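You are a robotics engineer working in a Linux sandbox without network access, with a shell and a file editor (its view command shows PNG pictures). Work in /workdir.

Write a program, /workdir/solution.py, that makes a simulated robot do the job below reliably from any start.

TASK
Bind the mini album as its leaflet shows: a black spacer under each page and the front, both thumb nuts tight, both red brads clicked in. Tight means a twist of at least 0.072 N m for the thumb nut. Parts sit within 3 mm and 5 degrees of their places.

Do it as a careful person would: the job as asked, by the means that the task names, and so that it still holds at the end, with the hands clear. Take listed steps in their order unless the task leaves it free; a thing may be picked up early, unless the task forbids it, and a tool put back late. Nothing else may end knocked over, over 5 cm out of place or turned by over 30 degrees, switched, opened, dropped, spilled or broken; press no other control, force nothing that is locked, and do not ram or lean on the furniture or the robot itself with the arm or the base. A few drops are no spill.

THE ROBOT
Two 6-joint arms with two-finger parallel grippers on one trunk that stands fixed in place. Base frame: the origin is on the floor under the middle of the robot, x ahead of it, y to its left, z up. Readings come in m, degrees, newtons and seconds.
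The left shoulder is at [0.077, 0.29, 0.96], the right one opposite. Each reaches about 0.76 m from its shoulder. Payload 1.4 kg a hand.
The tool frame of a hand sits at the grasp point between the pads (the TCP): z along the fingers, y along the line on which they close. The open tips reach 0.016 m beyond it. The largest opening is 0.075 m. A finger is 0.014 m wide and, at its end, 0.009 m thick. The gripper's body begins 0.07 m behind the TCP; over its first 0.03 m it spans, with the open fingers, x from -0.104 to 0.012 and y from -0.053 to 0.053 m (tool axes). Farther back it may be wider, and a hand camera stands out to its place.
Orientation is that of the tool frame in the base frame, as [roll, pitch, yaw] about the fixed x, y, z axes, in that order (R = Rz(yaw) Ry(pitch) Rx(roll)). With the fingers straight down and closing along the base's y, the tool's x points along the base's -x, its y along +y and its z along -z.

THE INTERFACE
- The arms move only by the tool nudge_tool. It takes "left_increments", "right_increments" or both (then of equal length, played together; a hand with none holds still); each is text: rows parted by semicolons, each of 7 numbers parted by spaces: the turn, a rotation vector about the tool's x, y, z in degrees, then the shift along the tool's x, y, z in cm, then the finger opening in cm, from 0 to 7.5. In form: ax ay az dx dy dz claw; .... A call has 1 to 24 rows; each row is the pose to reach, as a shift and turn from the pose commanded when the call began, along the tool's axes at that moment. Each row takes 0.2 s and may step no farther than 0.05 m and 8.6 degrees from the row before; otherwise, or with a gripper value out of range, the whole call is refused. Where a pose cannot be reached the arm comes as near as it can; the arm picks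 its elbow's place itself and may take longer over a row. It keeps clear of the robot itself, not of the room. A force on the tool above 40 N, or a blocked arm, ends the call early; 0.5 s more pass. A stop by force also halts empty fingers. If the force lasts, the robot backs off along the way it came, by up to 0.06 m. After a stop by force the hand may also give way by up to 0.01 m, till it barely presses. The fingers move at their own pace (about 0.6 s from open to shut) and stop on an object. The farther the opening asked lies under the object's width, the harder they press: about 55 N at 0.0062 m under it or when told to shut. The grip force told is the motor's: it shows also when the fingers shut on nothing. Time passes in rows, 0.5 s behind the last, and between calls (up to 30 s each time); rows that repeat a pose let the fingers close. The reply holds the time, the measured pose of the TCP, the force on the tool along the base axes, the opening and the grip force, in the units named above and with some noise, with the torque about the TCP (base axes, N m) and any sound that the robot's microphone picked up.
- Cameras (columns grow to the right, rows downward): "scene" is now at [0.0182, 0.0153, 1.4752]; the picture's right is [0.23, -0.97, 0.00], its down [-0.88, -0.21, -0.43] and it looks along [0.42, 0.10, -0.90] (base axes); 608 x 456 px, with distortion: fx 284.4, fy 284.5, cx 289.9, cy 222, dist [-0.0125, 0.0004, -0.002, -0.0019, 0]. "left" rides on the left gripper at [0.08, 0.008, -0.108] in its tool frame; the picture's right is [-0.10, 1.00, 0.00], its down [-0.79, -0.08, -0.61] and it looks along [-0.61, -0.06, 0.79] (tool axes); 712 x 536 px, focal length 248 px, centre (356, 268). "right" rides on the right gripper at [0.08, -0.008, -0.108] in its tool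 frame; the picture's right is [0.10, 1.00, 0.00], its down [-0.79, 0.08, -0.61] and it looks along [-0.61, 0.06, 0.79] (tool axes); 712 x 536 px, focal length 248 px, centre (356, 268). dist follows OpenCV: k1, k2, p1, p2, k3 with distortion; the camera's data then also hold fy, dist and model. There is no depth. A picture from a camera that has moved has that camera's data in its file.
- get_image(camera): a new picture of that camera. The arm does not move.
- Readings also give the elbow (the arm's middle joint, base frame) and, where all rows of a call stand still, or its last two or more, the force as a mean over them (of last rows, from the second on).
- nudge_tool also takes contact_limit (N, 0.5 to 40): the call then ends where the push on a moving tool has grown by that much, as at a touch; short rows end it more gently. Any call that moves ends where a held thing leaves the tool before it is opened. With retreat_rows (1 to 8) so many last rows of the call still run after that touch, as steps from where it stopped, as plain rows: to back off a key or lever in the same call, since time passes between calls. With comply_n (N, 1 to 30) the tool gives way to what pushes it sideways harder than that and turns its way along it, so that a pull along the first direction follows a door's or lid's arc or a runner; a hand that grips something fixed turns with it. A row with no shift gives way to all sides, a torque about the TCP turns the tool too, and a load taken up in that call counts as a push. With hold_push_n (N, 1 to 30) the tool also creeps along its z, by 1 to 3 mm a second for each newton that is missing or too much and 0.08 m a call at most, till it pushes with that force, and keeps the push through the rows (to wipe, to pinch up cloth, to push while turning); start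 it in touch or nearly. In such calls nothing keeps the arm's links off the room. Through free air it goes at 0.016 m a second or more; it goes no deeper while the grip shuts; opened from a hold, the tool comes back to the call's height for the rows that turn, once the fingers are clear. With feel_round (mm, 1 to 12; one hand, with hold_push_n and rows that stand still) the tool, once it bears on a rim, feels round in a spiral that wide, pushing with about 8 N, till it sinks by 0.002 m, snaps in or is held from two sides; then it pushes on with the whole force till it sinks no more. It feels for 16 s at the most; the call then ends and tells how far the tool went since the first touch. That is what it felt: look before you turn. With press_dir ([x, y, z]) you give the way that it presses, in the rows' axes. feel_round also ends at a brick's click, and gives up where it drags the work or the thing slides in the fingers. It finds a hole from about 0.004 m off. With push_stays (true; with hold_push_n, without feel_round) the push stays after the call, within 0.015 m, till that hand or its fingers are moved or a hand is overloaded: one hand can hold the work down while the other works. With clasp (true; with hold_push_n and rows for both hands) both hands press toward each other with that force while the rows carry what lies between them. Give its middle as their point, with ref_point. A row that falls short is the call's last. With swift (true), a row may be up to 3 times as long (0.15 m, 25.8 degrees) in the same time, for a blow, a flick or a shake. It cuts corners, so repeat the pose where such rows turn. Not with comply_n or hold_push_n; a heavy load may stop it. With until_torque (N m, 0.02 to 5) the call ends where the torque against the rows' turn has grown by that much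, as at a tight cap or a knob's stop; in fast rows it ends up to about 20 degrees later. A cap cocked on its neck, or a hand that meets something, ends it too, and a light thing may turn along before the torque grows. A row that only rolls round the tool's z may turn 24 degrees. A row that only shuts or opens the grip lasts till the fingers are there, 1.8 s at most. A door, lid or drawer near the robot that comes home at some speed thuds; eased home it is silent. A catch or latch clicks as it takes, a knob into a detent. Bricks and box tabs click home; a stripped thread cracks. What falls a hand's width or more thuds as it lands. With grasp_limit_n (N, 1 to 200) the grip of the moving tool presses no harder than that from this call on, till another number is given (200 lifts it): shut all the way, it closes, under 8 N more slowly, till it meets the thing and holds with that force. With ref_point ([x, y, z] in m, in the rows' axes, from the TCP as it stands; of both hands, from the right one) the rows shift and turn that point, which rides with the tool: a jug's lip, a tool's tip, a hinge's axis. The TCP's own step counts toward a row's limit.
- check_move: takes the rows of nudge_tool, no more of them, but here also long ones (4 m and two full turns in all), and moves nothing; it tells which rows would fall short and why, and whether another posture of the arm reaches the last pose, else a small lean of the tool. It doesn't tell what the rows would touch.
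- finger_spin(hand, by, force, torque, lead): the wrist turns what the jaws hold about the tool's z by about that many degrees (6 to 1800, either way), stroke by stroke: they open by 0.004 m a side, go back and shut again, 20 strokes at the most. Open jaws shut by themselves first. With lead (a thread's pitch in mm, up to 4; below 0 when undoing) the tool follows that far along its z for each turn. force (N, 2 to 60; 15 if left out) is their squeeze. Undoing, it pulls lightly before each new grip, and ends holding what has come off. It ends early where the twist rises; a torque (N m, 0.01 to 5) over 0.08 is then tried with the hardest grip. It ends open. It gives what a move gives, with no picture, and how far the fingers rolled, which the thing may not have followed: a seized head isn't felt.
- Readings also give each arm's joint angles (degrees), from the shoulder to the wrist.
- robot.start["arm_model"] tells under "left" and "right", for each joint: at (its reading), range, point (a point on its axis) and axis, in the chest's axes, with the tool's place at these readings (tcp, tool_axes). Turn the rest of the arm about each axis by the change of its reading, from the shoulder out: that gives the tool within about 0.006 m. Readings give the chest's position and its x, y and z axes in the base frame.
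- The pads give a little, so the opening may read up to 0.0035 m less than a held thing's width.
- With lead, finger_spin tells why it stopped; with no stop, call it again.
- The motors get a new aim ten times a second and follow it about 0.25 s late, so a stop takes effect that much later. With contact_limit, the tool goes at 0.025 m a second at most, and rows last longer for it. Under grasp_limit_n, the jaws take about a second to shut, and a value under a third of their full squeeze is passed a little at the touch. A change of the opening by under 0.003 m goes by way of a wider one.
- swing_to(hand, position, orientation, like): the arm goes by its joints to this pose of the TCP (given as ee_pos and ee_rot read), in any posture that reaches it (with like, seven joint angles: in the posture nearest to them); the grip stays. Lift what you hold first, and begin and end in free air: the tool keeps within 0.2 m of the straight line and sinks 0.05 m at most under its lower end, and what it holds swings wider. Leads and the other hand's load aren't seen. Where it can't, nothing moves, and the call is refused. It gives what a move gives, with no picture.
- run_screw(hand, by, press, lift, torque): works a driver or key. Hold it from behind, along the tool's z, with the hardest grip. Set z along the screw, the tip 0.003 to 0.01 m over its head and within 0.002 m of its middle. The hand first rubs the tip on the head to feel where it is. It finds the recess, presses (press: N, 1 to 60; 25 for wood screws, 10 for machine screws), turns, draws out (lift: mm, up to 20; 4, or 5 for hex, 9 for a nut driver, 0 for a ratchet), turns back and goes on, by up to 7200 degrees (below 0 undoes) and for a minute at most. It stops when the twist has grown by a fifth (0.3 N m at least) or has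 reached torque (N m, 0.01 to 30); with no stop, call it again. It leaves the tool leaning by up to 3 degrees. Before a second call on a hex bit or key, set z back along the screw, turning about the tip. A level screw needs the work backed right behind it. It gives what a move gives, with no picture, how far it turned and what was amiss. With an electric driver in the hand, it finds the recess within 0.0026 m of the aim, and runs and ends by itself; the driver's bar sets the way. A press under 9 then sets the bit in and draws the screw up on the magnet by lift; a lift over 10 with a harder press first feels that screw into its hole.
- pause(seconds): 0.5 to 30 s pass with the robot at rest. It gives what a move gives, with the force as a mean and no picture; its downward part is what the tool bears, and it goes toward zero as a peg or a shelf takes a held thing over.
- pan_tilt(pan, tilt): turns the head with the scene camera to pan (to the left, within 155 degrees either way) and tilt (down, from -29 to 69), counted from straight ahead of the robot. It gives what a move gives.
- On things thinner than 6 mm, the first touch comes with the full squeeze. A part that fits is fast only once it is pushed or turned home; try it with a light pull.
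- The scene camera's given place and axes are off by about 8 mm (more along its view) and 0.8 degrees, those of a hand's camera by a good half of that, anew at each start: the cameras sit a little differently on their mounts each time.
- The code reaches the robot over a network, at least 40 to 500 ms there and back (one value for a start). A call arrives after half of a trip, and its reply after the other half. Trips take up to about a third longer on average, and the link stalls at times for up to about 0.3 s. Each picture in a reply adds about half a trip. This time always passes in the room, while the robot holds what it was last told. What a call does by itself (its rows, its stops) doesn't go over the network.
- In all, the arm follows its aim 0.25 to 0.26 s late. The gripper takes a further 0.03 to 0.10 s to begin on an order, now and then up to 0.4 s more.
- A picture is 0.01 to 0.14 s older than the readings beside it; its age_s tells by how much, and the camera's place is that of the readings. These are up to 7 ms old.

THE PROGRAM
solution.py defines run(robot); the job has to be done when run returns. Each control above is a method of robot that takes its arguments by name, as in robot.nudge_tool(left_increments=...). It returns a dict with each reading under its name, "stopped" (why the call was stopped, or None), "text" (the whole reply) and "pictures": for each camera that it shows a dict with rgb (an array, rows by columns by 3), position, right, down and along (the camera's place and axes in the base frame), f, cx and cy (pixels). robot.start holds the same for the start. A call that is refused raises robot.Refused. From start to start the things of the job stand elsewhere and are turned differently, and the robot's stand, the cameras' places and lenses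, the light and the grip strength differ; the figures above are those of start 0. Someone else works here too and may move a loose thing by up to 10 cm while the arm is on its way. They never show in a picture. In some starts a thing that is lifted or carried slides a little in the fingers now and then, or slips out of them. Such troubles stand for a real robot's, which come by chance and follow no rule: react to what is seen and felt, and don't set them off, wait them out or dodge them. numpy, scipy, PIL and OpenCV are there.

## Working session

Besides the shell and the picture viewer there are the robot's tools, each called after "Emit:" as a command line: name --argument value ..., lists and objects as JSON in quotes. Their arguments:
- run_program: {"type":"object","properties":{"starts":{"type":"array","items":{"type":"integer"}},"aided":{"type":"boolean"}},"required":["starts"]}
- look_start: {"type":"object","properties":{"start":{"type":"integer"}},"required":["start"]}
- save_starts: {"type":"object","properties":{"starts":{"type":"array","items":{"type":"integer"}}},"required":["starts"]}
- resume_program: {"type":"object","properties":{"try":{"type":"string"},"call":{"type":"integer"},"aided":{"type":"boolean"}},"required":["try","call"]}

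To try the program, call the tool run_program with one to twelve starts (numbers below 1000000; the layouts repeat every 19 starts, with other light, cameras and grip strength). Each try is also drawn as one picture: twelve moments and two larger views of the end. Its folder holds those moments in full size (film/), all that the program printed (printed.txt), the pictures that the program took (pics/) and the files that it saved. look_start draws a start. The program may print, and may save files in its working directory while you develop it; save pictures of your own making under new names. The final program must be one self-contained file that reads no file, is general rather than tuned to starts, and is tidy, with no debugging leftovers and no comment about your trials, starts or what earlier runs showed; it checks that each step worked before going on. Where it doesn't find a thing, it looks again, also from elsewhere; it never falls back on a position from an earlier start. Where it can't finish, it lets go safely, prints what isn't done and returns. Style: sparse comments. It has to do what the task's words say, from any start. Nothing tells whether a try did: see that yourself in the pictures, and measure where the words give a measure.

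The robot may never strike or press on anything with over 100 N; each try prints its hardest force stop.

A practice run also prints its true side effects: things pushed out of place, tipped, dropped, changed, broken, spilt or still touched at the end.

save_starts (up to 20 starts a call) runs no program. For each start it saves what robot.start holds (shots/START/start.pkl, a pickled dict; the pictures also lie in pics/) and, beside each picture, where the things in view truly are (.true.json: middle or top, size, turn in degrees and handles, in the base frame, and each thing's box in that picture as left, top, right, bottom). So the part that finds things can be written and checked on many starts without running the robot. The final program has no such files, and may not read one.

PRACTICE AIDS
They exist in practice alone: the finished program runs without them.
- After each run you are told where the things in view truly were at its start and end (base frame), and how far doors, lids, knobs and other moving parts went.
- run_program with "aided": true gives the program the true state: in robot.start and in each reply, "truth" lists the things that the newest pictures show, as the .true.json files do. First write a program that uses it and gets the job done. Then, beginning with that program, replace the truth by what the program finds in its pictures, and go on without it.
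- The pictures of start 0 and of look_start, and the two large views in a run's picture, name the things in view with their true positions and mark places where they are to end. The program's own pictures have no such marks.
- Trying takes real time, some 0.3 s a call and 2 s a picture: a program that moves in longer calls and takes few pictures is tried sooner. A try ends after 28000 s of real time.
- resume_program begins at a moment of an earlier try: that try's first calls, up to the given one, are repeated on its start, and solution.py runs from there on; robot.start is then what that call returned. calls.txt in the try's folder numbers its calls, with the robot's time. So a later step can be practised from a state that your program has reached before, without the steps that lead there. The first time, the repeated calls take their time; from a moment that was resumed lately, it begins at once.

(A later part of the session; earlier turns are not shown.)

```bash
cd /workdir && cat src/b_vision.py
```

```text
# ---------------------------------------------------------------- the parts (mm; z = 0 is the top face)

COLOURS = dict(
    table=(1, 1, 1), blue=(.63, 1, 1.25), green=(.28, .6, .51), red=(1.25, .32, .28), cream=(1.65, 1.53, 1.31),
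    black=(.26, .245, .275), label=(1.5, 1.5, 1.42), kraft=(1.25, .98, .62), walnut=(.88, .66, .51),
    pine=(1.15, .9, .64), brass=(.95, .72, .27), photo=(1.05, 1.13, 1.05), hole=(.15, .14, .13))

# A convex solid or flat mark. Its outline is sought where `colour` ends (side 1) or where `around` ends (side -1).
Shape = namedtuple('Shape', 'points colour side around weight')


def shape(points, colour, side=1, around=None, weight=1.0):
    return Shape(np.asarray(points, float) * MM, colour, side, around, weight)


def placed(shapes, T, weight=1.0):
    return [s._replace(points=apply(T, s.points), weight=s.weight * weight) for s in shapes]


def box(x0, x1, y0, y1, z0, z1, bevel=0.0):
    flat = [(x, y) for x in (x0, x1) for y in (y0 + bevel, y1 - bevel)]
    flat += [(x, y) for x in (x0 + bevel, x1 - bevel) for y in (y0, y1)] if bevel else []
    return [(x, y, z) for x, y in flat for z in {z0, z1}]


def lathe(x, y, profile):
    angles = np.arange(24) * np.pi / 12
    return [(x + r * np.cos(a), y + r * np.sin(a), z) for r, z in profile for a in angles]


HALF_LENGTH, HALF_WIDTH, HOLE_X, HOLE_Y = 62.45, 29.0, 40.0, 20.5
BRAD_X, BRAD_Y = 49.0, -13.0
CARD, STRIP, COVER, PANEL = 2.0, 4.0, 3.0, 3.7
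POST, HOLDER_DEPTH = 39.3, 14.3
BLOCK, BLOCK_X, BRAD_HEIGHT, PIN = 10.0, 25.0, 9.8, 5.0
TIP = 16.0


def holes(x, y, radius, around):
    return [shape(lathe(s * x, y, [(radius, 0)]), 'hole', -1, around, 2.0) for s in (-1, 1)]


def plate(half_length, half_width, thickness, colour):
    """The whole plate and its top face, since the edges of both show."""
    return [shape(box(-half_length, half_length, -half_width, half_width, z, 0), colour) for z in (-thickness, 0)]


def panel(colour):
    return shape(box(-33.85, 33.85, -24.9, 8.95, 0, PANEL), 'photo', -1, colour, 0.5)


def page_model(colour):
    return [*plate(HALF_LENGTH, HALF_WIDTH, CARD, colour), *holes(HOLE_X, HOLE_Y, 3, colour), panel(colour)]


def front_model():
    return [*plate(HALF_LENGTH, 28.85, COVER, 'black'),
            shape(box(-HALF_LENGTH, HALF_LENGTH, 11.3, 28.85, 0, 0), 'green'),
            shape(box(-35.2, 35.2, -23.25, 5.05, 0, 0, 2.7), 'label'),
            *holes(HOLE_X, 20.4, 2.95, 'green'), *holes(BRAD_X, BRAD_Y, 2.2, 'black')]


def spacer_model():
    return [*plate(62.2, 7.9, STRIP, 'black'), *holes(HOLE_X, 0, 3, 'black')]


def posts(foot):
    profile = [(2.25, foot), (2.5, POST - 1.6), (1.2, POST)]
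    return [shape(lathe(s * HOLE_X, HOLE_Y, profile), 'brass', weight=2.0) for s in (-1, 1)]


def back_model():
    layers = ((1.8, -3.05), (.55, -3.6), (0, -4.85), (0, 1.3 - HOLDER_DEPTH), (1.3, -HOLDER_DEPTH))
    holder = [p for i, z in layers for p in box(i - 77.5, 77.5 - i, i - 44, 44 - i, z, z, 1.4 - .6 * i)]
    return [shape(holder, 'walnut', 1, 'table'),
            shape(box(-HALF_LENGTH, HALF_LENGTH, -HALF_WIDTH, HALF_WIDTH, 0, 0), 'kraft'), panel('kraft')]


def nut_model():
    return [shape(lathe(0, 0, [(9, 0), (9, 10.8), (5.4, 13.3)]), 'brass')]


def brad_model():
    return [shape(lathe(0, 0, [(7.1, 0), (7.1, 8), (4.6, BRAD_HEIGHT)]), 'red')]


def block_model(brads):
    pegs = [s for x in (-BLOCK_X, BLOCK_X)[:brads] for s in placed(brad_model(), pose((x * MM, 0, 0)))]
    return plate(40, 15, BLOCK, 'pine') + pegs


def gripper_model(width):
    """Fingers and body in the tool frame; only the fingertips are true enough to measure by."""
    tip = box(-5.9, 5.9, 0, 2.65, TIP, TIP) + box(-27.2, 6.2, 0, 7.2, -11, -11)
    root = box(-26, 7, 0, 8, -9, -9) + box(-55, -55, 0, 20, -60, -47) + box(2, 12, 0, 27, -68, -58) + [(2, 31, -50)]
    fingers = [shape((np.array(part) + (0, width / 2 / MM + .2, 0)) * (1, s, 1), 'black', side)
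               for part, side in ((tip, 1), (root, 0)) for s in (-1, 1)]
    return fingers + [shape(box(-104, 14, -53, 53, -100, -70), 'black', 0)]


# ---------------------------------------------------------------- pictures

def tone(rgb):
    """Brightness and two hues, scaled so that a distance of 1 is a usual scatter of one material."""
    g = np.log(np.asarray(rgb, np.float32) + .15)
    hue = g[..., ::2] - g[..., 1:2]
    hue /= np.sqrt(1 + (hue ** 2).sum(-1, keepdims=True) / .36)
    return np.concatenate([g.mean(-1, keepdims=True) / .3, hue / .11], -1)


TONES = {name: tone(rgb) for name, rgb in COLOURS.items()}


def fill_hull(mask, pixels, grow=0):
    hull = cv2.convexHull(np.round(np.clip(pixels, -2000, 2000) * 8).astype(np.int32))
    cv2.fillConvexPoly(mask, hull, 1, shift=3)
    if grow:
        cv2.polylines(mask, [hull], True, 1, 2 * grow, shift=3)


def camera_of(picture):
    axes = np.array([picture['right'], picture['down'], picture['along']], float).T
    return pose(picture['position'], Rotation.from_matrix(axes).as_rotvec())


class View:
    """A picture with its camera's pose, in colours relative to the grey of the table."""

    def __init__(self, picture, camera):
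        self.picture = picture
        self.raw = np.asarray(picture['rgb'], np.float32)
        self.camera, self.link = camera, None
        self.f = np.array([picture['f'], picture.get('fy', picture['f'])])
        self.centre = np.array([picture['cx'], picture['cy']], float)
        self.dist = picture.get('dist')
        self.hidden = np.zeros(self.raw.shape[:2], np.uint8)
        self.grey = np.full(3, 120, np.float32)
        self.rgb = self.raw / self.grey

    def pixels(self, points):
        """Pixels of points given in the camera's frame."""
        q = points[..., :2] / np.maximum(points[..., 2:], 1e-3)
        if self.dist is not None:
            k1, k2, p1, p2, k3 = self.dist
            x, y = np.moveaxis(np.clip(q, -2.5, 2.5), -1, 0)
            r = x * x + y * y
            q = np.stack([x * k + 2 * p1 * x * y + p2 * (r + 2 * x * x),
                          y * k + 2 * p2 * x * y + p1 * (r + 2 * y * y)], -1)
        return q * self.f + self.centre

    def project(self, points):
        return self.pixels(apply(inv(self.camera), points))

    def sample(self, pixels):
        """Colours at a grid of pixels, and whether they can be seen."""
        u = np.asarray(pixels, np.float32)
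        rgb = cv2.remap(self.rgb, u, None, cv2.INTER_CUBIC, borderMode=cv2.BORDER_REPLICATE)
        return np.maximum(rgb, 0), cv2.remap(self.hidden, u, None, cv2.INTER_NEAREST, borderValue=1) == 0

    def hide(self, shapes, T, grow=2):
        for s in shapes:
            fill_hull(self.hidden, self.project(apply(T, s.points)), grow)

    def plan(self, centre, radius, step):
        """The level plane through centre as seen from above: colours, visibility and points."""
        ticks = np.arange(-int(radius / step), int(radius / step) + 1) * step
        x, y = np.meshgrid(ticks, ticks)
        points = np.dstack([x, y, 0 * x]) + centre
        return (*self.sample(self.project(points)), points)

    def balance(self, centre, radius, usual=None):
        """Takes the commonest grey round a place for the table's; not one far from the usual, if that is known."""
        self.grey = self.grey if usual is None else usual
        self.rgb = self.raw / self.grey
        rgb, seen, _ = self.plan(centre, radius, radius / 50)
        rgb = rgb[seen]
        t = tone(rgb)
        least, most, tinge = (.45, 9, 2.2) if usual is None else (.7, 1.35, .7)
        grey = (abs(t[:, 1:]).max(1) < tinge) & (rgb.mean(1) > least) & (rgb.mean(1) < most)
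        if grey.sum() > 100:
            rgb, t = rgb[grey], t[grey] * (1.5, 2.5, 2.5)
            seeds = t[::max(len(t) // 150, 1)]
            near = ((t[None] - seeds[:, None]) ** 2).sum(-1) < 1
            self.grey = self.grey * np.median(rgb[near[near.sum(1).argmax()]], axis=0)
            self.rgb = self.raw / self.grey
        return self


# ---------------------------------------------------------------- finding and measuring

Fit = namedtuple('Fit', 'T info score seen')


def outline(view, shapes, T):
    """Points on the visible outlines (in the model's frame), with their outward normals in the picture."""
    covered = view.hidden.copy()
    found = []
    for s in reversed(shapes):
        u = view.pixels(apply(T, s.points))
        a = cv2.convexHull(u.astype(np.float32), returnPoints=False).ravel()
        if s.side and len(a) > 2:
            b = np.roll(a, -1)
            length = norm(u[b] - u[a], axis=1) + 1e-9
            ends = np.r_[0, np.cumsum(length)]
            at = np.linspace(0, ends[-1], int(np.clip(ends[-1] / 2.5, 14, 400)), endpoint=False)
            k = np.searchsorted(ends, at, 'right') - 1
            part = ((at - ends[k]) / length[k])[:, None]
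            points = s.points[a[k]] * (1 - part) + s.points[b[k]] * part
            along = ((u[b] - u[a]) / length[:, None])[k]
            normals = along[:, ::-1] * (1, -1)
            normals *= np.sign((normals * (u[a[k]] - u.mean(0))).sum(1))[:, None] * s.side
            v = view.pixels(apply(T, points)).astype(np.float32)
            free = cv2.remap(covered, v[None], None, cv2.INTER_NEAREST, borderValue=1)[0] == 0
            found.append((s, points[free], normals[free]))
        fill_hull(covered, u, 1)
    return found


def trace(view, s, pixels, normals, reach):
    """How far along each normal the shape's edge lies, and how sure that is."""
    steps = np.arange(-reach - 2, reach + 2.1, .5)
    rgb, seen = view.sample(pixels[:, None] + steps[:, None] * normals[:, None])
    rgb = uniform_filter1d(rgb, 3, axis=0, mode='nearest') if len(rgb) > 30 else rgb
    slope = norm(rgb[:, 5:-3] - rgb[:, 3:-5], axis=-1)
    inside, outside = tone(rgb[:, :-8]), tone(rgb[:, 8:])
    own = TONES[s.colour if s.side > 0 else s.around]
    own = (own + np.median(inside[:, :len(steps) // 2 - 4].reshape(-1, 3), axis=0)) / 2
    like = [1 / (1 + (((t - own) * (.7, 1, 1)) ** 2).sum(-1) / 3) for t in (inside, outside)]
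    strength = np.minimum(slope / (rgb[:, 4:-4].mean(-1) + .2), .35) + .1 * slope
    alone = s.side > 0 and s.around is not None
    score = strength * like[0] * np.clip((4 if alone else 2) * (like[0] - like[1]) + (not alone), .05, 1.5)
    score *= np.exp(-(steps[4:-4] / reach) ** 2) * seen[:, :-8] * seen[:, 8:]
    peak = (slope[:, 1:-1] >= slope[:, :-2]) & (slope[:, 1:-1] >= slope[:, 2:])
    score = score[:, 1:-1] * peak
    row, k = np.arange(len(rgb)), score.argmax(1)
    a, b, c = slope[row, k], slope[row, k + 1], slope[row, k + 2]
    offset = steps[k + 5] + .25 * (a - c) / np.minimum(a - 2 * b + c, -1e-6)
    return offset, np.clip((score[row, k] - .03) / .15, 0, 1)


def fit(view, shapes, start, sigma, reaches=(5, 4, 3, 2, 1.5)):
    """Moves a model from `start` (give or take sigma, along its own axes) onto the edges in the picture."""
    base = inv(view.camera) @ start
    x = np.zeros(6)
    info, score, seen = np.zeros((6, 6)), 0.0, 0
    for reach in reaches:
        T = base @ pose(x[:3], x[3:])
        rows = []
        for s, points, normals in outline(view, shapes, T):
            if len(points) > 2:
                u = view.pixels(apply(T, points))
                offset, sure = trace(view, s, u, normals, reach)
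                rows.append(np.c_[points, normals, offset, sure, np.full(len(u), s.weight)])
        if not rows:
            break
        points, normals, offset, sure, weight = np.split(np.vstack(rows), [3, 5, 6, 7], axis=1)
        offset, sure, weight = offset.ravel(), sure.ravel(), weight.ravel()
        u = view.pixels(apply(T, points))
        J = np.stack([((view.pixels(apply(T @ pose(d[:3], d[3:]), points)) - u) * normals).sum(1)
                      for d in np.eye(6) * 1e-5], 1) / 1e-5
        step = np.zeros(6)
        for width in (1.5 * reach, reach, max(.7 * reach, 1.3), max(.5 * reach, 1.3)):
            miss = offset - J @ step
            w = sure * weight * np.maximum(1 - (miss / width) ** 2, 0) ** 2
            info = J.T @ (J * w[:, None])
            step = np.linalg.solve(info + np.diag(sigma ** -2.0), J.T @ (w * offset) - x / sigma ** 2)
        x = twist(pose(x[:3], x[3:]) @ pose(step[:3], step[3:]))
        score, seen = np.average((sure > .3) & (abs(miss) < 1), weights=weight), len(u)
    return Fit(start @ pose(x[:3], x[3:]), info, score, seen)


def paint(shapes, yaw, step, n):
    """A model's top view, 2n + 1 cells wide: a mask for each of its colours, and one for what borders on them."""
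    top = np.full((2 * n + 1, 2 * n + 1), -1)
    for k, s in enumerate(shapes):
        mask = np.zeros(top.shape, np.uint8)
        fill_hull(mask, apply(level((0, 0, 0), yaw), s.points)[:, :2] / step + n)
        top[mask > 0] = k
    names = sorted({s.colour for s in shapes if s.side > 0})
    masks = {name: np.isin(top, [k for k, s in enumerate(shapes) if s.colour == name]) for name in names}
    body = sum(masks.values()).astype(np.uint8)
    return masks, cv2.dilate(body, np.ones((5, 5), np.uint8)) - body


def search(view, shapes, centre, radius, yaws, count=1, step=2 * MM, apart=20 * MM):
    """Level poses near centre at which the model's top view matches the picture, best first."""
    size = max(norm(s.points[:, :2], axis=1).max() for s in shapes) + 6 * MM
    rgb, seen, points = view.plan(centre, radius + size, step)
    tones = tone(rgb)
    likeness = {name: np.where(seen, 1 / (1 + (((tones - TONES[name]) * (.8, 1, 1)) ** 2).sum(-1) / 4) - .4, 0).astype(np.float32)
                for name in {s.colour for s in shapes if s.side > 0}}
    best, best_yaw = np.full(seen.shape, -9.0), np.zeros(seen.shape)
    for yaw in yaws:
        masks, rim = paint(shapes, yaw, step, int(size / step))
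        whole = sum(np.sqrt(mask.sum()) for mask in masks.values())
        total = 0
        for name, mask in masks.items():
            kernel = mask / np.sqrt(max(mask.sum(), 1)) / whole - .4 * rim / rim.sum() * (name == shapes[0].colour)
            total = total + cv2.filter2D(likeness[name], -1, kernel.astype(np.float32), borderType=cv2.BORDER_CONSTANT)
        best_yaw[total > best] = yaw
        best = np.maximum(best, total)
    best[norm(points - centre, axis=-1) > radius] = -9
    found = []
    for _ in range(count):
        k = np.unravel_index(best.argmax(), best.shape)
        found.append((best[k], level(points[k], best_yaw[k])))
        best[norm(points - points[k], axis=-1) < apart] = -9
    return found


def agreement(view, shapes, T):
    """The share of its area in which the picture bears out a model's colour, for the worst of its colours."""
    n = int(max(norm(s.points[:, :2], axis=1).max() for s in shapes) / MM) + 1
    shares = [1.0]
    for name, mask in paint(shapes, 0, MM, n)[0].items():
        y, x = np.nonzero(cv2.erode(mask.astype(np.uint8), np.ones((5, 5), np.uint8)))
        height = max(s.points[:, 2].max() for s in shapes if s.colour == name)
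        rgb, seen = view.sample(view.project(apply(T, np.c_[(x - n) * MM, (y - n) * MM, 0 * x + .7 * height]))[None])
        shares.append(np.mean(norm((tone(rgb[seen]) - TONES[name]) * (.5, 1, 1), axis=-1) < 1.8) if seen.any() else 0)
    return min(shares)


def hue(rgb):
    rgb = np.asarray(rgb) + .04
    return np.log(rgb[..., ::2] / rgb[..., 1:2])


def lock_on(view, shapes, T, shifts):
    """The shifted pose at which a small coloured thing covers most of its hue, and the share that it covers."""
    points = apply(T, shapes[0].points)
    mask = np.zeros_like(view.hidden)
    fill_hull(mask, view.project(points))
    inside = np.argwhere(mask)[:, ::-1]
    if len(inside) < 12:
        return T, 0.0
    inside = inside[np.linspace(0, len(inside) - 1, min(len(inside), 400)).astype(int)]
    moves = view.project(points.mean(0) + shifts) - view.project(points.mean(0))
    rgb, seen = view.sample(inside + moves[:, None])
    own = hue(COLOURS[shapes[0].colour])
    along, across = np.moveaxis(hue(rgb) @ np.c_[own, own[::-1] * (1, -1)] / (own @ own), -1, 0)
    like = np.clip((along - .4) / .3, 0, 1) * np.clip((.75 - abs(across)) / .3, 0, 1)
    k = ((like - .5) * seen).sum(1).argmax()
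    return moved(T, shifts[k]), (like * seen)[k].sum() / max(seen[k].sum(), len(inside) / 4)


def sideways(radius):
    ticks = np.linspace(-radius, radius, 19)
    return np.array([(x, y, 0) for x in ticks for y in ticks])


def upward(least, most):
    return np.outer(np.arange(least, most, .25 * MM), (0, 0, 1))


def gauge(view, shapes, T):
    """Measures a small thing's direction, and its distance by its size; also gives the share that has its hue."""
    middle = apply(T, shapes[0].points).mean(0)
    along = middle - view.camera[:3, 3]
    right = np.cross(view.camera[:3, 1], along)
    axes = np.c_[right, np.cross(along, right), along]
    frame = pose(middle)
    frame[:3, :3] = axes / norm(axes, axis=0)
    guess, share = lock_on(view, shapes, T, sideways(6 * MM) @ frame[:3, :3].T)
    starts = [moved(frame, (guess - T)[:3, 3]) @ pose((0, 0, depth * MM)) for depth in (0, -9, 9)]
    fits = [fit(view, placed(shapes, inv(frame) @ T), start, spread(2, 8, .2, .1), (3, 3, 2, 1.5, 1.5)) for start in starts]
    best = best_of(fits)
    place = np.mean([f.T[:3, 3] for f in fits if f.score > best.score - .06], axis=0)
    return best._replace(T=moved(T, place - middle)), share


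def spot(view, shapes, centre, radius, count):
    """Places where a thing may lie, each with its merit."""
    size = np.ptp(shapes[0].points, axis=0)
    lift = shapes[0].points[:, 2].max() / 2
    yaws, step = (np.arange(0, 360, 9) * DEG, 3 * MM) if size[0] > 1.5 * size[1] else ([0], 2 * MM)
    places = []
    for score, T in search(view, shapes, centre + (0, 0, lift), radius, yaws, count, step, 34 * MM):
        found = fit(view, shapes, moved(T, (0, 0, -lift)), spread(5, 2, .3, 5), (5, 4, 3, 2, 1.5))
        places.append((score * found.score * (.15 + agreement(view, shapes, found.T)), found.T))
    return places


def measure(view, shapes, guess, radius=0.0, turn=12):
    """A fit from the guess, or from the best match within radius and so many degrees of it."""
    if radius:
        yaws = yaw_of(guess) + np.arange(-turn, turn + 1, 4) * DEG
        guess = search(view, shapes, guess[:3, 3], radius, yaws)[0][1]
        guess = fit(view, shapes, guess, spread(6, 8, 3, 4), (12, 10, 8, 6, 4, 3)).T
    return fit(view, shapes, guess, spread(3, 3, 1.5, 2), (7, 5, 4, 3, 2, 1.5))


def settle(view, shapes, found):
    """Tries a fit again from close by, since it may have caught on an edge next to the right one."""
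    for shift in np.vstack([np.diag([3.5, 3.5, 5]), -np.diag([3.5, 3.5, 5])])[[0, 3, 1, 4, 2, 5]] * MM:
        if .4 < found.score < .95:
            other = fit(view, shapes, found.T @ pose(shift), spread(3, 3, 1.5, 2), (4, 3, 2, 1.5))
            found = other if other.score > found.score + .03 and other.seen > .85 * found.seen else found
    return found


def best_of(fits):
    return max(fits, key=lambda f: f.score)
```

```bash
cd /workdir && cat src/z_debug.py; cat st.sh bt.sh tr.sh an61.py x3.py x2.py
```

```text
# ---- dev only
import pickle, traceback, time as _time
np.set_printoptions(suppress=True, linewidth=200, precision=2)
_U = spread(1, 1, 1, 1)
_S = dict(n=0, job=None, depth=0, t=0)
_LOG = []
_F = open('trace.txt', 'w')


def _p(*a):
    print('%5.0f' % _S['t'], ' ' * _S['depth'], *a, flush=True, file=_F)


def _draw(view, items, sc=2, pad=25):
    im = cv2.resize(np.clip(view.rgb[..., ::-1] * 125, 0, 255).astype('u1'), None, fx=sc, fy=sc, interpolation=cv2.INTER_CUBIC); U = []
    for shapes, C, hidden in items:
        keep = view.hidden; view.hidden = hidden
        for s, p, n in outline(view, shapes, C):
            if len(p) < 3: continue
            u = view.pixels(apply(C, p)); o, w = trace(view, s, u, n, 2); U.append(u)
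            for a, b, c in zip(u, o, w): cv2.circle(im, tuple(np.round(((a + .5) * sc - .5) * 4).astype(int)), 3, (0, 255, 0) if c > .3 and abs(b) < 1 else (0, 0, 255), -1, cv2.LINE_AA, 2)
        view.hidden = keep
    return im


def _flush():
    v = _S.get('view')
    if v is not None and v.fits:
        items = [(s, C, h) for sc, s, C, h in v.fits.values()]
        im = _draw(v, items)
        cv2.imwrite('o%03d.jpg' % v.num, im if v.dist is not None else im[::-1, ::-1][230:, 200:-200], [1, 85])
    _S['view'] = None


_init0 = View.__init__
def _init(self, picture, camera):
    _init0(self, picture, camera); _flush(); _S['n'] += 1; self.num = _S['n']; self.fits = {}; _S['view'] = self
View.__init__ = _init
_fit0 = fit
def fit(view, shapes, start, sigma, reaches=(5, 4, 3, 2, 1.5)):
    f = _fit0(view, shapes, start, sigma, reaches)
    k = (shapes[0].colour, len(shapes))
    if reaches[-1] <= 1.5:
        if f.score >= view.fits.get(k, (0,))[0]: view.fits[k] = (f.score, shapes, inv(view.camera) @ f.T, view.hidden.copy())
        _LOG.append(('fit', view.num, k, view.camera, start, f))
        if _S.get('quiet') != view.num or 1: _S.setdefault('fits', []).append((view.num, k[0], round(f.score, 2), f.seen, twist(inv(start) @ f.T) / _U))
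    return f
_look0 = Arm.look
def _look(self, table):
    v = _look0(self, table)
    _LOG.append(('look', v.num, self.side, v.picture if _KEEP else None, v.camera, self.tool(), self.mount, self.width, self.q, self.lag, self.read, self.held, table, _S['t']))
    return v
Arm.look = _look
_KEEP = False


def _fits():
    F = _S.pop('fits', [])
    best = {}
    for f in F: best.setdefault(f[:2], []).append(f)
    for k, L in best.items():
        b = max(L, key=lambda f: f[2]); _p('  o%03d' % b[0], *b[1:], '(%d fits)' % len(L) if len(L) > 1 else '')


def _wrap(cls, name, after=None, before=None, nest=True):
    if not hasattr(cls, name): return
    f0 = getattr(cls, name)
    def f(self, *a, **k):
        if before: _fits(); _p(name, before(self, *a, **k))
        _S['depth'] += nest
        try: r = f0(self, *a, **k)
        except Trouble as e:
            _fits(); _p(name, 'TROUBLE', e); raise
        finally: _S['depth'] -= nest
        if after: _fits(); _p(name, '->', after(self, r, *a, **k))
        return r
    setattr(cls, name, f)


def _xyz(T): return 'None' if T is None else '%s yaw %.1f lean %.1f' % (np.round(T[:3, 3] * 1000, 1), yaw_of(T) / DEG, lean_of(T) / DEG)
_sense0 = Arm.sense
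def _sense(self, reply):
    _sense0(self, reply); _S['t'] = reply['t']
    _LOG.append(('sense', self.side, self.q, self.read, reply[self.side + '_wrist_force'], reply[self.side + '_wrist_torque'], self.width, reply['t']))
    txt = reply['text']
    for line in txt.split('\n'):
        if line.strip() and not line.startswith(('t:', 'left_', 'right_', 'chest', 'head pan', 'arm_model')) and 'stops so far' not in line and 'joints allow' not in line and _S['calls']: _p('TEXT', line[:600])
    if reply['stopped']: _p('STOPPED', reply['stopped'])
Arm.sense = _sense
_step0 = Arm.step
def _step(self, goal, pace, **k):
    q0, s0 = self.link(), self.slack
    r = _step0(self, goal, pace, **k)
    _LOG.append(('step', self.side, q0, goal, self.link(), s0))
    _S['steps'] = _S.get('steps', 0) + 1
    return r
Arm.step = _step
def _goafter(self, r, target, *a, **k):
    T = self.tool(); n = _S.pop('steps', 0)
    return '%s x%d off %s %s F %s w %.1f' % (np.round(target[:3, 3] * 1000), n, (T - target)[:3, 3] * 1000, turn_of(T @ inv(target)) / DEG, self.reply[self.side + '_wrist_force'], self.width * 1000)
_wrap(Arm, 'go', _goafter, nest=False)
def _playafter(self, r, path, forces=0, **k):
    T = self.tool(); target = path[-1]; A = _S['job'].album[:3, :3].T
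    _S['yaw'] = yaw_of(T)
    return '%s off %s %s F %s M %s w %.1f f %.1f %s' % (r, A @ (T - target)[:3, 3] * 1000, A @ turn_of(T @ inv(target)) / DEG, self.reply[self.side + '_wrist_force'], self.reply[self.side + '_wrist_torque'], self.width * 1000, np.max(forces), k.get('until_torque', ''))
_wrap(Arm, 'play', _playafter, nest=False)
_wrap(Arm, 'feel', None, lambda s, top, sway, *a: 'sway %s' % np.round(abs(sway @ _S['job'].album[:3, :2]).sum(0) * 1000, 1), nest=False)
_wrap(Job, 'knob_height', lambda s, r, arm, nut, seat: '%s hand %s head %.0f' % (r and round(r * 1000, 2), apply(inv(seat) @ arm.tool(), (0, 0, TIP * MM)) * 1000, s.heading(arm, seat) / DEG), nest=False)
_wrap(Job, 'turn', lambda s, r, arm, nut, seat, a, *b, **k: '%.2f a %.0f sum %.0f head %.1f g %s' % (r / DEG, a / DEG, nut.turned / DEG, s.heading(arm, seat) / DEG, arm.reply[arm.side + '_grip_force']), nest=False)
_wrap(Job, 'seated', lambda s, r, arm, sheet, goal: '%s %s' % (r, twist(inv(goal) @ sheet.T) / _U), nest=False)
_wrap(Job, 'find', lambda s, r, k: _xyz(k.T), lambda s, k: k.name)
_wrap(Arm, 'grip', lambda s, r, *a, **k: 'w %.1f f %s' % (s.width * 1000, s.reply[s.side + '_grip_force']), nest=False)
_learn0 = Arm.learn
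def _learn(self, view, found, known):
    rel = inv(view.camera) @ found.T; b = twist(inv(known) @ self.actual(view.link) @ self.mount @ rel) / _U
    _learn0(self, view, found, known); _fits()
    _p('learn', b, '->', twist(inv(known) @ view.camera @ rel) / _U)
Arm.learn = _learn
_wrap(Job, 'calibrate', lambda s, r, a: '%s J %s sag %s base %s tool %s' % (a.side, a.errors[:6] / DEG, a.errors[6:9] / DEG, a.errors[9:12] / MM, a.errors[12:18] / _U))
_wrap(Job, 'find_album', lambda s, r: _xyz(s.album) + '\n' + '\n'.join('      %s %s' % (h.name, _xyz(h.T)) for h in s.todo))
_wrap(Job, 'sight_knob', lambda s, r, arm, k, *a: '%s %s sd %s' % (r, _xyz(k.T), np.sqrt(np.diag(k.doubt)) * 1000), nest=False)
_wrap(Job, 'sight_fellow', lambda s, r, a, b, k: _xyz(k.T))
_wrap(Job, 'tow', lambda s, r, a, b, k: _xyz(k.T))
_wrap(Job, 'scout', lambda s, r, k: _xyz(k.T))
_wrap(Job, 'recover', lambda s, r, k: _xyz(k.T), lambda s, k: k.name)
_wrap(Job, 'plan', lambda s, r, sheet, *a: r and '%s cost %.0f %s grip %s tilt %.0f' % (sheet.name, r[0], r[1].side, np.round(r[2][:3, 3] * 1000), np.degrees(np.arcsin(r[2][2, 0])) * -1), nest=False)
_wrap(Job, 'sight', lambda s, r, arm, sheet, *a: '%s %s' % (r, _xyz(sheet.T)), nest=False)
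_wrap(Job, 'check', lambda s, r, arm, part: (s.hole_offsets(arm, part) / MM).ravel() if isinstance(part, Sheet) else '%s rz %.1f' % (s.album[:3, :3].T @ s.offset(arm, s.album @ s.seat(part)) / MM, arm.read[2, 3] / MM), nest=False)
_wrap(Job, 'enter', lambda s, r, *a: 'in', lambda s, arm, k, *a: k.name)
_wrap(Job, 'push_home', lambda s, r, *a: r, lambda s, *a: '')
_wrap(Job, 'take', lambda s, r, *a: r)
_wrap(Job, 'gaps', lambda s, r, *a: r if r is None else r / MM, nest=False)
_wrap(Job, 'pat', None, lambda s, a, *r: r)
for _n in ('bind', 'screw_on', 'click_in'): _wrap(Job, _n, None, lambda s, part: '==== %s call %d' % (part.name, _S['calls']))
def _truth(things):
    A = inv(level((.377, -.026, .76), -45 * DEG)); out = []
    for t in things['things'] if isinstance(things, dict) else things:
        p = apply(A, t['centre']) * 1000
        if norm(p[:2]) < 70 and t['name'] in _S.get('watch', ('thumb nut', 'berry brad', 'album back', 'album front')):
            out.append('%s %s y%.0f t%.0f' % (t['name'].split()[1], np.round(p, 1), t['yaw'], t['tilt']))
    if out: _p('TRUE', ' | '.join(out))
_lock0 = lock_on
def lock_on(view, shapes, T, shifts):
    r = _lock0(view, shapes, T, shifts); _p('  lock', (r[0] - T)[:3, 3] * 1000, round(r[1], 2)); return r
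class _Cap(Exception): pass
class _Proxy:
    def __init__(s, r): s.r = r; s.start = r.start; s.Refused = r.Refused
    def __getattr__(s, n):
        def f(**k):
            _S['calls'] += 1
            if _S['t'] > _S.get('cap', 1e9): raise _Cap('cap')
            r = getattr(s.r, n)(**k)
            if n == 'get_image' and 'truth' in r: _truth(r['truth'])
            return r
        return f
_S['calls'] = 0
_run0 = run
_Job0 = Job.__init__
def _Job(self, robot):
    _Job0(self, robot); _S['job'] = self
    if '_patch' in globals(): _patch(self, robot.start)
Job.__init__ = _Job
def run(robot):
    try: _run0(_Proxy(robot))
    except _Cap: print('cap; left', len(_S['job'].todo))
    except Exception: _fits(); print(traceback.format_exc()[-400:]); _p(traceback.format_exc())
    _flush(); pickle.dump([tuple(tuple(x) if isinstance(x, Fit) else x for x in l) for l in _LOG], open('log.pkl', 'wb'))
#!/bin/bash
# st.sh RUN from to : compact threading trace
./tr.sh $1 $2 $3 200 | grep -v " go " | awk '/ o[0-9]+ /{o=$2; f=$4} /feel/{s=$4 $5} /play ->/{sub(/.*off /,""); sub(/ M .*/,""); p=$0} /check ->/{t=$1; sub(/.*-> /,""); print t, o, f, s, $0, "|", p; p="";s=""} /====|plan|seated|TROUBLE/{print}'
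#!/bin/bash
# bt.sh RUN [from [to]] : compact knob trace
sed 's/  */ /g; s/\[ /[/g; s/ \]/]/g' runs/$1/trace.txt | awk -v a=${2:-0} -v b=${3:-9999} -v w=${4:-brad} '$1+0<a||$1+0>b{next}
/TRUE/{t=$0; sub(/.*TRUE /,"",t); n=split(t,x," \\| "); t=""; for(i=1;i<=n;i++) if (x[i] ~ w) t=t " " x[i]; gsub(/brad |nut /,"",t)}
/play ->/{p=$0; sub(/.*F /,"",p); sub(/ M .*f /," f",p)}
/TEXT|TROUBLE|====|plan|grip ->|enter|push_home|tow|knob_height/{print substr($0,1,150)}
/ check ->/{c=$0; sub(/.*-> /,"",c); print $1, "chk", c, "|", t, "|", p; p=""}'
#!/bin/bash
# tr.sh RUN from to [cols]
awk -v a=$2 -v b=$3 '$1+0>=a && $1+0<=b' /workdir/runs/$1/trace.txt | grep -v "learn\|walnut" | sed 's/  */ /g; s/\[ /[/g; s/ \]/]/g' | cut -c1-${4:-150}
import re,glob,sys,numpy as np
def arr(s): return np.array([float(x) for x in re.findall(r'-?\d+\.?\d*(?:e-?\d+)?',s)])
for f in sorted(glob.glob('runs/%s_start*/trace.txt'%sys.argv[1])):
    out=[];kind=None;seq=[];arm='';fl=0
    def flush():
        if seq: out.append('%s%s:%s'%(kind[:2],arm,','.join(seq)))
    for l in open(f):
        if '====' in l: flush(); kind=l.split()[3];seq=[];fl=0
        if kind in('nut','brad'): break
        if 'plan ->' in l and 'cost' in l: arm=l.split('cost')[1].split()[1][0].upper()
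        if ' feel ' in l: fl=1
        if ' check ->' in l and fl:
            c=arr(l.split('->')[1]); seq.append('%.0f'%(-(c[2]+c[5])/2+0.001))
    print(f[9:16],' '.join(out).replace('-0','0'))

def _patch(job, start):
    _S['cap'] = 2600

_KEYS = {0: [13.4,64.4], 1: [-1,64.1], 2: [6.9,62.8], 3: [7.5,63.6], 4: [10.5,63.4], 5: [-1.2,63.4], 6: [-1.7,64.5], 7: [.8,64], 8: [1.1,63.1], 9: [.8,63.9], 10: [8.2,63.9], 11: [.5,64.6], 12: [-2,64.1], 13: [11.2,61.4], 14: [8.1,63.2], 15: [5.1,63.9], 16: [12.4,64.1], 17: [6.6,63.3], 18: [11.7,63.5]}
def _patch(job, start):
    k = min(_KEYS, key=lambda k: norm(np.subtract(_KEYS[k], start['head pan, tilt'])))
    _S['cap'] = 330
    job.todo = job.todo[10:11] if k % 2 else job.todo[11:12]
    job.height = 3.7 * MM
    job.seat = lambda part: pose((*part.place, 31 * MM))
    job.find = lambda part: (_ for _ in ()).throw(_Cap()) if len(part.refuted) > 1 or job.vacant else Job.find(job, part)
```

```bash
cd /workdir && python3 an61.py 018 | cut -c1-420; grep "====\|TROUBLE" runs/018_start35/trace.txt | cut -c1-90 | head -60
```

```text
start31 spR:3,11,33 blL:3,11,29 spL:4,11,28 reR:3,10,26 spR:4,10,21 crR:4,7,11,19 spL:5,6,13 grL:3,7,9,11 spL:5,4,9 frL:3,10
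start32 
start33 spR:5,12,32 blL:3,10,29 spL:0,3,8,14,28 reR:4,8,13,27 spR:5,10,20 crR:3,11,18 spR:3,6,14 grL:3,12 spL:4,7 frL:6,9
start34 spR:5,11,33 blL:1,-1,1,7,7,7,7,8,7,7,7,7,15,26,27,26,27,26,26,26,26,26,26,26,26,26,25,26,26,27 blL:2,7,10,27,28 spL:3,11,27 reR:0,0,7,11,24 spR:4,12,21 crR:2,9,13,18 spR:4,10,13 grL:1,8,11 spL:5,8 frL:3,9
start35 spR:5,11,32 blR:1,7,11,29 spR:6,10,27 reR:1,3,10,24 spR:3,10,15 crR:3,11,20 spR:0,4,10,13 grL:3,11 spL:5,6,7,9,-7,-1,-1,-1,-1,-1,-1,-1,4,-4,4,-6,5,-5,6,-6,10,-8,0,0,-1,-1,-1,-1,0,-1 spL:5,-8,7,-8,7,10 frL:5,11
start36 spR:4,12,33 blR:3,11,30 spR:4,11,26 reR:3,11,26 spR:4,12,20 crR:0,0,5,10,17 spR:4,11,14
start37 spR:0,0,6,13,32 blR:3,7,7,14,31 spR:4,11,28 reR:2,10,26 spR:4,6,12,19 crR:3,6,11,18 spL:6,13,15 grL:7,11 spL:5,9 frL:2,7,11
start38 spR:4,11,33 blR:4,11,31 spR:5,12,29 reR:4,7,12,25 spL:5,11,19 crR:4,11,19 spL:4,9,18 grR:5,7,15 spL:5,10 frL:-1,5,8
start39 spR:4,6,7,13,33 blR:4,7,11,30 spR:4,11,25 reR:3,11,23 spR:4,10,21 crR:5,11,18 spR:-2,5,5,17 grL:3,9,13 spL:5,7,7,6,7,7,6,7,7,8,9,7,8,7,8,6,8,9 frL:6,10
start40 spR:4,13,34 blL:4,11,30 spR:4,6,14,28 reR:4,11,25 spR:4,11,21 crR:2,7,11,19 spR:4,6,12,16 grL:3,7,10,12 spL:6,13 frL:6,7
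start41 spR:4,13,30 blR:4,11,29 spR:5,14,25 reR:3,11,23 spR:3,10,22 crR:4,10,20 spL:7,14 grL:1,0,2,7,7,7,7,7,10 spL:6,7,14 frL:4,8
start42 spR:3,12,32 blL:5,7,8,14,33 spL:5,6,13,27 reR:2,7,11,25 spR:4,11,22 crR:0,0,4,7,7,7,13,18 spR:4,12,16 grL:6,14 spL:-2,-2,6,10 frL:5,10
   71  bind ==== spacer call 28
  116  bind ==== blue call 55
  171  bind ==== spacer call 86
  225  bind ==== red call 117
  296  bind ==== spacer call 159
  348  bind ==== cream call 190
  400  bind ==== spacer call 219
  450  bind ==== green call 245
  481  bind ==== green call 262
  525  bind ==== spacer call 286
  709   bind TROUBLE the spacer does not go down the posts
  723  bind ==== spacer call 368
  775  bind ==== front call 396
  811  screw_on ==== nut call 417
  829  screw_on ==== nut call 427
  853  screw_on ==== nut call 446
  880  screw_on ==== nut call 467
  905  screw_on ==== nut call 489
  933  screw_on ==== nut call 512
  952  screw_on ==== nut call 527
  985  screw_on ==== nut call 553
 1170  screw_on ==== nut call 640
 1202  screw_on ==== nut call 664
 1393  click_in ==== brad call 752
 1448  click_in ==== brad call 782
 1569    enter TROUBLE the brad does not find its way in
 1569   click_in TROUBLE the brad does not find its way in
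 1586  click_in ==== brad call 845
 1705    enter TROUBLE the brad does not find its way in
 1705   click_in TROUBLE the brad does not find its way in
 1720  click_in ==== brad call 907
 1754   go TROUBLE the left arm falls short of a pose
 1767   go TROUBLE the left arm falls short of a pose
 1777   go TROUBLE the right arm falls short of a pose
 1778   go TROUBLE the right arm falls short of a pose
 1812   go TROUBLE the left arm falls short of a pose
 1825   go TROUBLE the left arm falls short of a pose
 1835   go TROUBLE the right arm falls short of a pose
 1836   go TROUBLE the right arm falls short of a pose
 1870   go TROUBLE the left arm falls short of a pose
 1883   go TROUBLE the left arm falls short of a pose
 1893   go TROUBLE the right arm falls short of a pose
 1894   go TROUBLE the right arm falls short of a pose
 1931   go TROUBLE the left arm falls short of a pose
 1944   go TROUBLE the left arm falls short of a pose
 1954   go TROUBLE the right arm falls short of a pose
 1955   go TROUBLE the right arm falls short of a pose
 1988   go TROUBLE the left arm falls short of a pose
 2001   go TROUBLE the left arm falls short of a pose
 2011   go TROUBLE the right arm falls short of a pose
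 2012   go TROUBLE the right arm falls short of a pose
 2046   go TROUBLE the left arm falls short of a pose
 2058   go TROUBLE the left arm falls short of a pose
 2068   go TROUBLE the right arm falls short of a pose
 2069   go TROUBLE the right arm falls short of a pose
 2102   go TROUBLE the left arm falls short of a pose
 2115   go TROUBLE the left arm falls short of a pose
 2126   go TROUBLE the right arm falls short of a pose
 2127   go TROUBLE the right arm falls short of a pose
 2161   go TROUBLE the left arm falls short of a pose
```

```bash
cd /workdir && ./st.sh 018_start34 130 330 | cut -c1-130 | head -44; echo; ./st.sh 018_start39 560 760 | cut -c1-130 | head -30
```

```text
148 o026 0.88  [0.05 -22.25 11.99 0.04 -22.02 10.89] | 
150 o027 0.84  [-0.55 0.96 4.36 -0.55 1.05 3.93] | 
156 o028 0.87 [2.52.5] [-1.84 -0.04 -0.51 -1.84 -0.37 -0.53] | [-1.89 -0.1 -1.76] [-0.14 0.02 -0.27] F [-3.2, 2.8, 0.3]
162 o029 0.9 [1.71.7] [-2.01 1.01 1.28 -2.01 1.06 1.07] | [-2.86 0.82 0.5] [-0.33 0.21 0.01] F [0.8, 0.0, -0.4]
168 o030 0.88 [3.13.1] [-1.85 -0.09 -0.61 -1.85 -0.36 -1.3] | [-3.69 1.38 -1.84] [-0.24 0.34 -0.08] F [-5.4, 5.7, -0.3]
174 o031 0.85 [2.52.5] [-1.6 0.64 -6.68 -1.6 0.56 -7.14] | [-1.26 -0.5 -2.22] [-0.06 0.16 -0.15] F [3.2, -3.6, 2.1]
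180 o032 0.85 [1.71.7] [-1.46 0.08 -6.88 -1.46 -0.25 -6.88] | [-1.57 -0.63 0.02] [-0.16 0.04 -0.26] F [-1.2, 2.1, 0.7]
186 o033 0.84 [3.13.1] [-1.35 0.96 -6.9 -1.35 0.67 -7.02] | [-1.28 0.63 -0.04] [-0.13 0. -0.21] F [-2.5, 1.3, 1.4]
193 o034 0.84 [2.52.5] [-1.41 -0.19 -7.08 -1.41 -0.37 -6.98] | [-1.74 -0.04 0.19] [-0.05 -0.04 -0.1] F [-1.6, 3.5, 1.9]
199 o035 0.82 [1.71.7] [-0.82 -0.02 -7.98 -0.82 -0.21 -7.81] | [-0.81 0.58 -1.06] [0.17 -0.19 -0.13] F [0.8, -2.0, 2.3]
205 o036 0.84 [3.13.1] [-1.28 -0.46 -7.13 -1.28 -0.7 -7.05] | [-1.44 -0.42 1.04] [0.08 -0.03 -0.16] F [2.2, -1.9, 2.1]
211 o037 0.84 [2.52.5] [-1.53 0.22 -6.86 -1.53 0.01 -7.01] | [-1.52 -0.27 -0.31] [0.09 0.03 -0.21] F [2.3, -3.1, 3.8]
217 o038 0.86 [1.71.7] [-1.4 -0.17 -7.41 -1.4 -0.65 -7.54] | [-1.85 -0.6 -0.68] [-0.04 0.12 -0.36] F [-5.3, 4.2, 3.6]
223 o039 0.85 [3.13.1] [-1.21 -0.67 -7.23 -1.21 -0.92 -7.11] | [-1.28 -0.97 0.61] [-0.07 -0.12 -0.17] F [1.1, -0.9, 2.9]
229 o040 0.82 [2.52.5] [-1.48 -0.18 -14.93 -1.48 -0.56 -15.5] | [-1.33 -0.51 -8.4] [-0.07 0.18 -0.32] F [-0.8, 1.0, 0.8]
232 o041 0.85  [-0.04 -0.56 -26.51 -0.05 -0.85 -25.82] | [0.45 -1.16 4.06] [0.07 -0.43 -0.19] F [3.7, -2.8, -0.7]
235 o042 0.85  [0.08 -0.66 -27.1 0.08 -1.08 -26.33] | [-0.09 -1. 3.32] [-0.05 -0.49 -0.3] F [0.5, 0.6, -0.2]
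238 o043 0.82  [0.55 -0.55 -26.75 0.54 -0.9 -25.98] | [0.42 -0.53 3.53] [-0.02 -0.46 -0.25] F [-1.7, 2.0, 0.3]
241 o044 0.84  [0.29 -0.65 -27.31 0.29 -0.95 -26.41] | [0.05 -0.71 2.95] [0.02 -0.56 -0.22] F [-3.8, 4.0, 0.8]
244 o045 0.82  [0.31 -0.7 -26.79 0.3 -0.99 -25.82] | [0.07 -0.79 3.54] [0.03 -0.64 -0.2] F [-0.6, 2.0, 0.3]
247 o046 0.83  [0.42 -0.85 -26.63 0.41 -1.13 -26.15] | [0.23 -1.12 3.43] [-0.03 -0.29 -0.22] F [-2.2, 1.8, 0.5]
250 o047 0.84  [0.5 -0.69 -26.71 0.5 -1.11 -26.02] | [0.32 -0.98 3.65] [-0.04 -0.44 -0.3] F [1.9, -2.2, 0.1]
253 o048 0.83  [0.44 -0.6 -26.17 0.44 -0.85 -25.55] | [0.29 -0.57 3.99] [0.01 -0.4 -0.17] F [-1.1, 0.8, 0.3]
257 o049 0.83  [0.48 -0.74 -26.11 0.48 -1.09 -25.61] | [0.35 -1.01 4.02] [-0.03 -0.34 -0.25] F [-1.8, 2.2, 1.9]
260 o050 0.82  [0.52 -0.7 -26.19 0.52 -1.07 -25.64] | [0.38 -0.88 4.09] [-0.04 -0.36 -0.26] F [-1.6, 0.4, 1.3]
263 o051 0.84  [0.22 -0.59 -26.25 0.22 -0.88 -25.81] | [0.16 -0.57 3.97] [0.02 -0.29 -0.21] F [-4.2, 4.2, 0.6]
266 o052 0.84  [0.35 -0.77 -26.07 0.35 -1.08 -25.48] | [0.15 -1.02 4.2] [-0.1 -0.41 -0.23] F [-0.9, 1.7, 0.4]
269 o053 0.84  [0.48 -0.77 -25.94 0.48 -1.08 -25.48] | [0.39 -0.89 4.16] [-0.05 -0.32 -0.21] F [0.2, -0.5, 1.3]
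272 o054 0.82  [0.46 -0.8 -25.69 0.46 -1.01 -25.22] | [0.4 -0.89 4.44] [-0.09 -0.33 -0.15] F [1.0, -0.6, 0.5]
276 o055 0.84  [0.44 -0.78 -26.06 0.44 -1.05 -25.53] | [0.26 -0.89 4.09] [-0.05 -0.34 -0.16] F [0.8, -0.6, 0.9]
279 o056 0.83  [0.43 -0.79 -26.38 0.43 -1.07 -25.7] | [0.28 -0.89 3.88] [-0.08 -0.48 -0.23] F [0.6, -0.3, -0.2]
282 o057 0.82  [0.21 -0.71 -27.13 0.2 -0.91 -26.57] | [-0.02 -0.61 3.] [0.02 -0.38 -0.14] F [-4.3, 5.7, 0.7]
 297 bind ==== blue call 149
 297 plan -> blue cost 13 left grip [-4. 0. 13.] tilt 15
311 o061 0.9  [-0.12 -20.3 12.99 -0.12 -19.86 12.09] | 
313 o062 0.91  [-2.13 0.79 2.72 -2.13 1.19 2.53] | 
318 o063 0.89 [2.52.5] [-1.64 -0.33 -1.71 -1.65 -0.62 -2.9] | [-1.43 0.05 -3.14] [0.07 0.64 -0.17] F [2.8, -3.0, -0.3]
324 o064 0.82 [1.71.7] [-1.39 -0.09 -6.65 -1.4 0. -7.25] | [-1.15 0.11 -0.66] [0.1 0.33 0.1] F [3.4, -3.4, -0.9]
330 o065 0.83 [3.13.1] [-1.32 -0.47 -9.68 -1.32 -0.47 -10.59] | [-1.28 -0.36 -3.28] [0.07 0.52 0.03] F [-2.6, 2.9, -0.7]

564 o099 0.72  [-1.14 -0.83 -8.51 -1.14 -0.47 -8.54] | [-1.48 -0.91 -0.63] [-0.15 0.4 0.07] F [0.6, 1.1, 4.5]
570 o100 0.76 [3.13.1] [-1.26 -0.34 -6.21 -1.28 -0.56 -7.83] | [-0.11 -1.11 0.56] [-0.35 0.43 0.03] F [-0.8, 2.2, 3.9]
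577 o101 0.79 [2.52.5] [-1. -0.26 -8.07 -1. 0.13 -8.05] | [-1.32 0.94 -0.77] [-0.18 0.19 0.28] F [-1.7, 1.9, 5.7]
583 o102 0.8 [1.71.7] [-1.46 -0.33 -6.61 -1.48 -0.22 -8.25] | [-0.93 -0.57 0.11] [-0.32 0.89 0.15] F [-1.0, 2.6, 5.9]
589 o103 0.82 [3.13.1] [-0.83 0.22 -7.79 -0.84 0.63 -8.03] | [-1.26 0.44 0.34] [0.27 0.5 0.22] F [1.7, -0.4, 7.1]
595 o104 0.73 [2.52.5] [-0.19 -0.56 -8.05 -0.3 0.58 -4.12] | [-0.94 -0.56 -0.25] [0.01 0.27 0.24] F [-0.8, -0.9, 6.6]
602 o105 0.76 [1.71.7] [-0.76 0.13 -6.08 -0.84 -0.24 -9.55] | [-0.42 -0.63 0.82] [0.09 0.41 0.1] F [2.3, -0.3, 5.7]
608 o106 0.81 [3.13.1] [-0.6 0.32 -7.88 -0.61 0.41 -9.21] | [-0.19 0.96 0.16] [0.48 0.12 0.28] F [0.8, -1.8, 4.4]
 613 seated -> True [-0.78 -0.53 2.81 -0.37 1.19 -0.04]
 613 bind ==== front call 310
 613 plan -> front cost 8 left grip [-4. 0. 13.] tilt 15
633 o110 0.93  [-1.15 -21.7 11.36 -1.15 -21.14 11.56] | 
635 o111 0.94  [0.24 0.62 6.12 0.24 0.5 6.] | 
641 o112 0.91 [2.52.5] [-1.82 -0.44 -4.99 -1.83 -0.74 -6.11] | [-1.51 0.19 -6.85] [0.04 0.6 -0.2] F [1.3, -2.6, -0.7]
648 o113 0.88 [1.71.7] [-1.59 0.33 -9.96 -1.59 0.03 -10.34] | [-1.22 -0.24 -3.16] [0.12 0.21 -0.19] F [5.2, -5.7, -0.7]
 652 seated -> True [-1.74 0.15 0.91 0.62 0.15 -0.32]
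 652 screw_on ==== nut call 334
 652 plan -> nut cost 27 left grip [-7. 4. 19.] tilt 44
676 o119 0.92  [26.69 -26.6 15.03] rz 812.7 | 
679 o120 0.92  [23.91 -28.61 3.11] rz 800.2 | 
 686 screw_on ==== nut call 360
 686 plan -> nut cost 20 left grip [-0. -0. 19.] tilt 0
704 o124 0.81  [4.11 -0.28 14.87] rz 822.3 | [-1.73 -0.75 -0.49] [-0.02 0.08 0.39] F [3.5, -1.4, 1.5]
708 o125 0.9  [4.42 -0.7 7.26] rz 814.7 | [-1.16 0.61 -0.95] [0.29 0.33 -0.15] F [0.1, -0.7, 4.7]
714 o126 0.9 [2.2.] [0.33 0.49 4.04] rz 811.9 | [0.99 0.22 -2.75] [0.13 0.21 -0.23] F [1.7, -1.0, 0.5]
```

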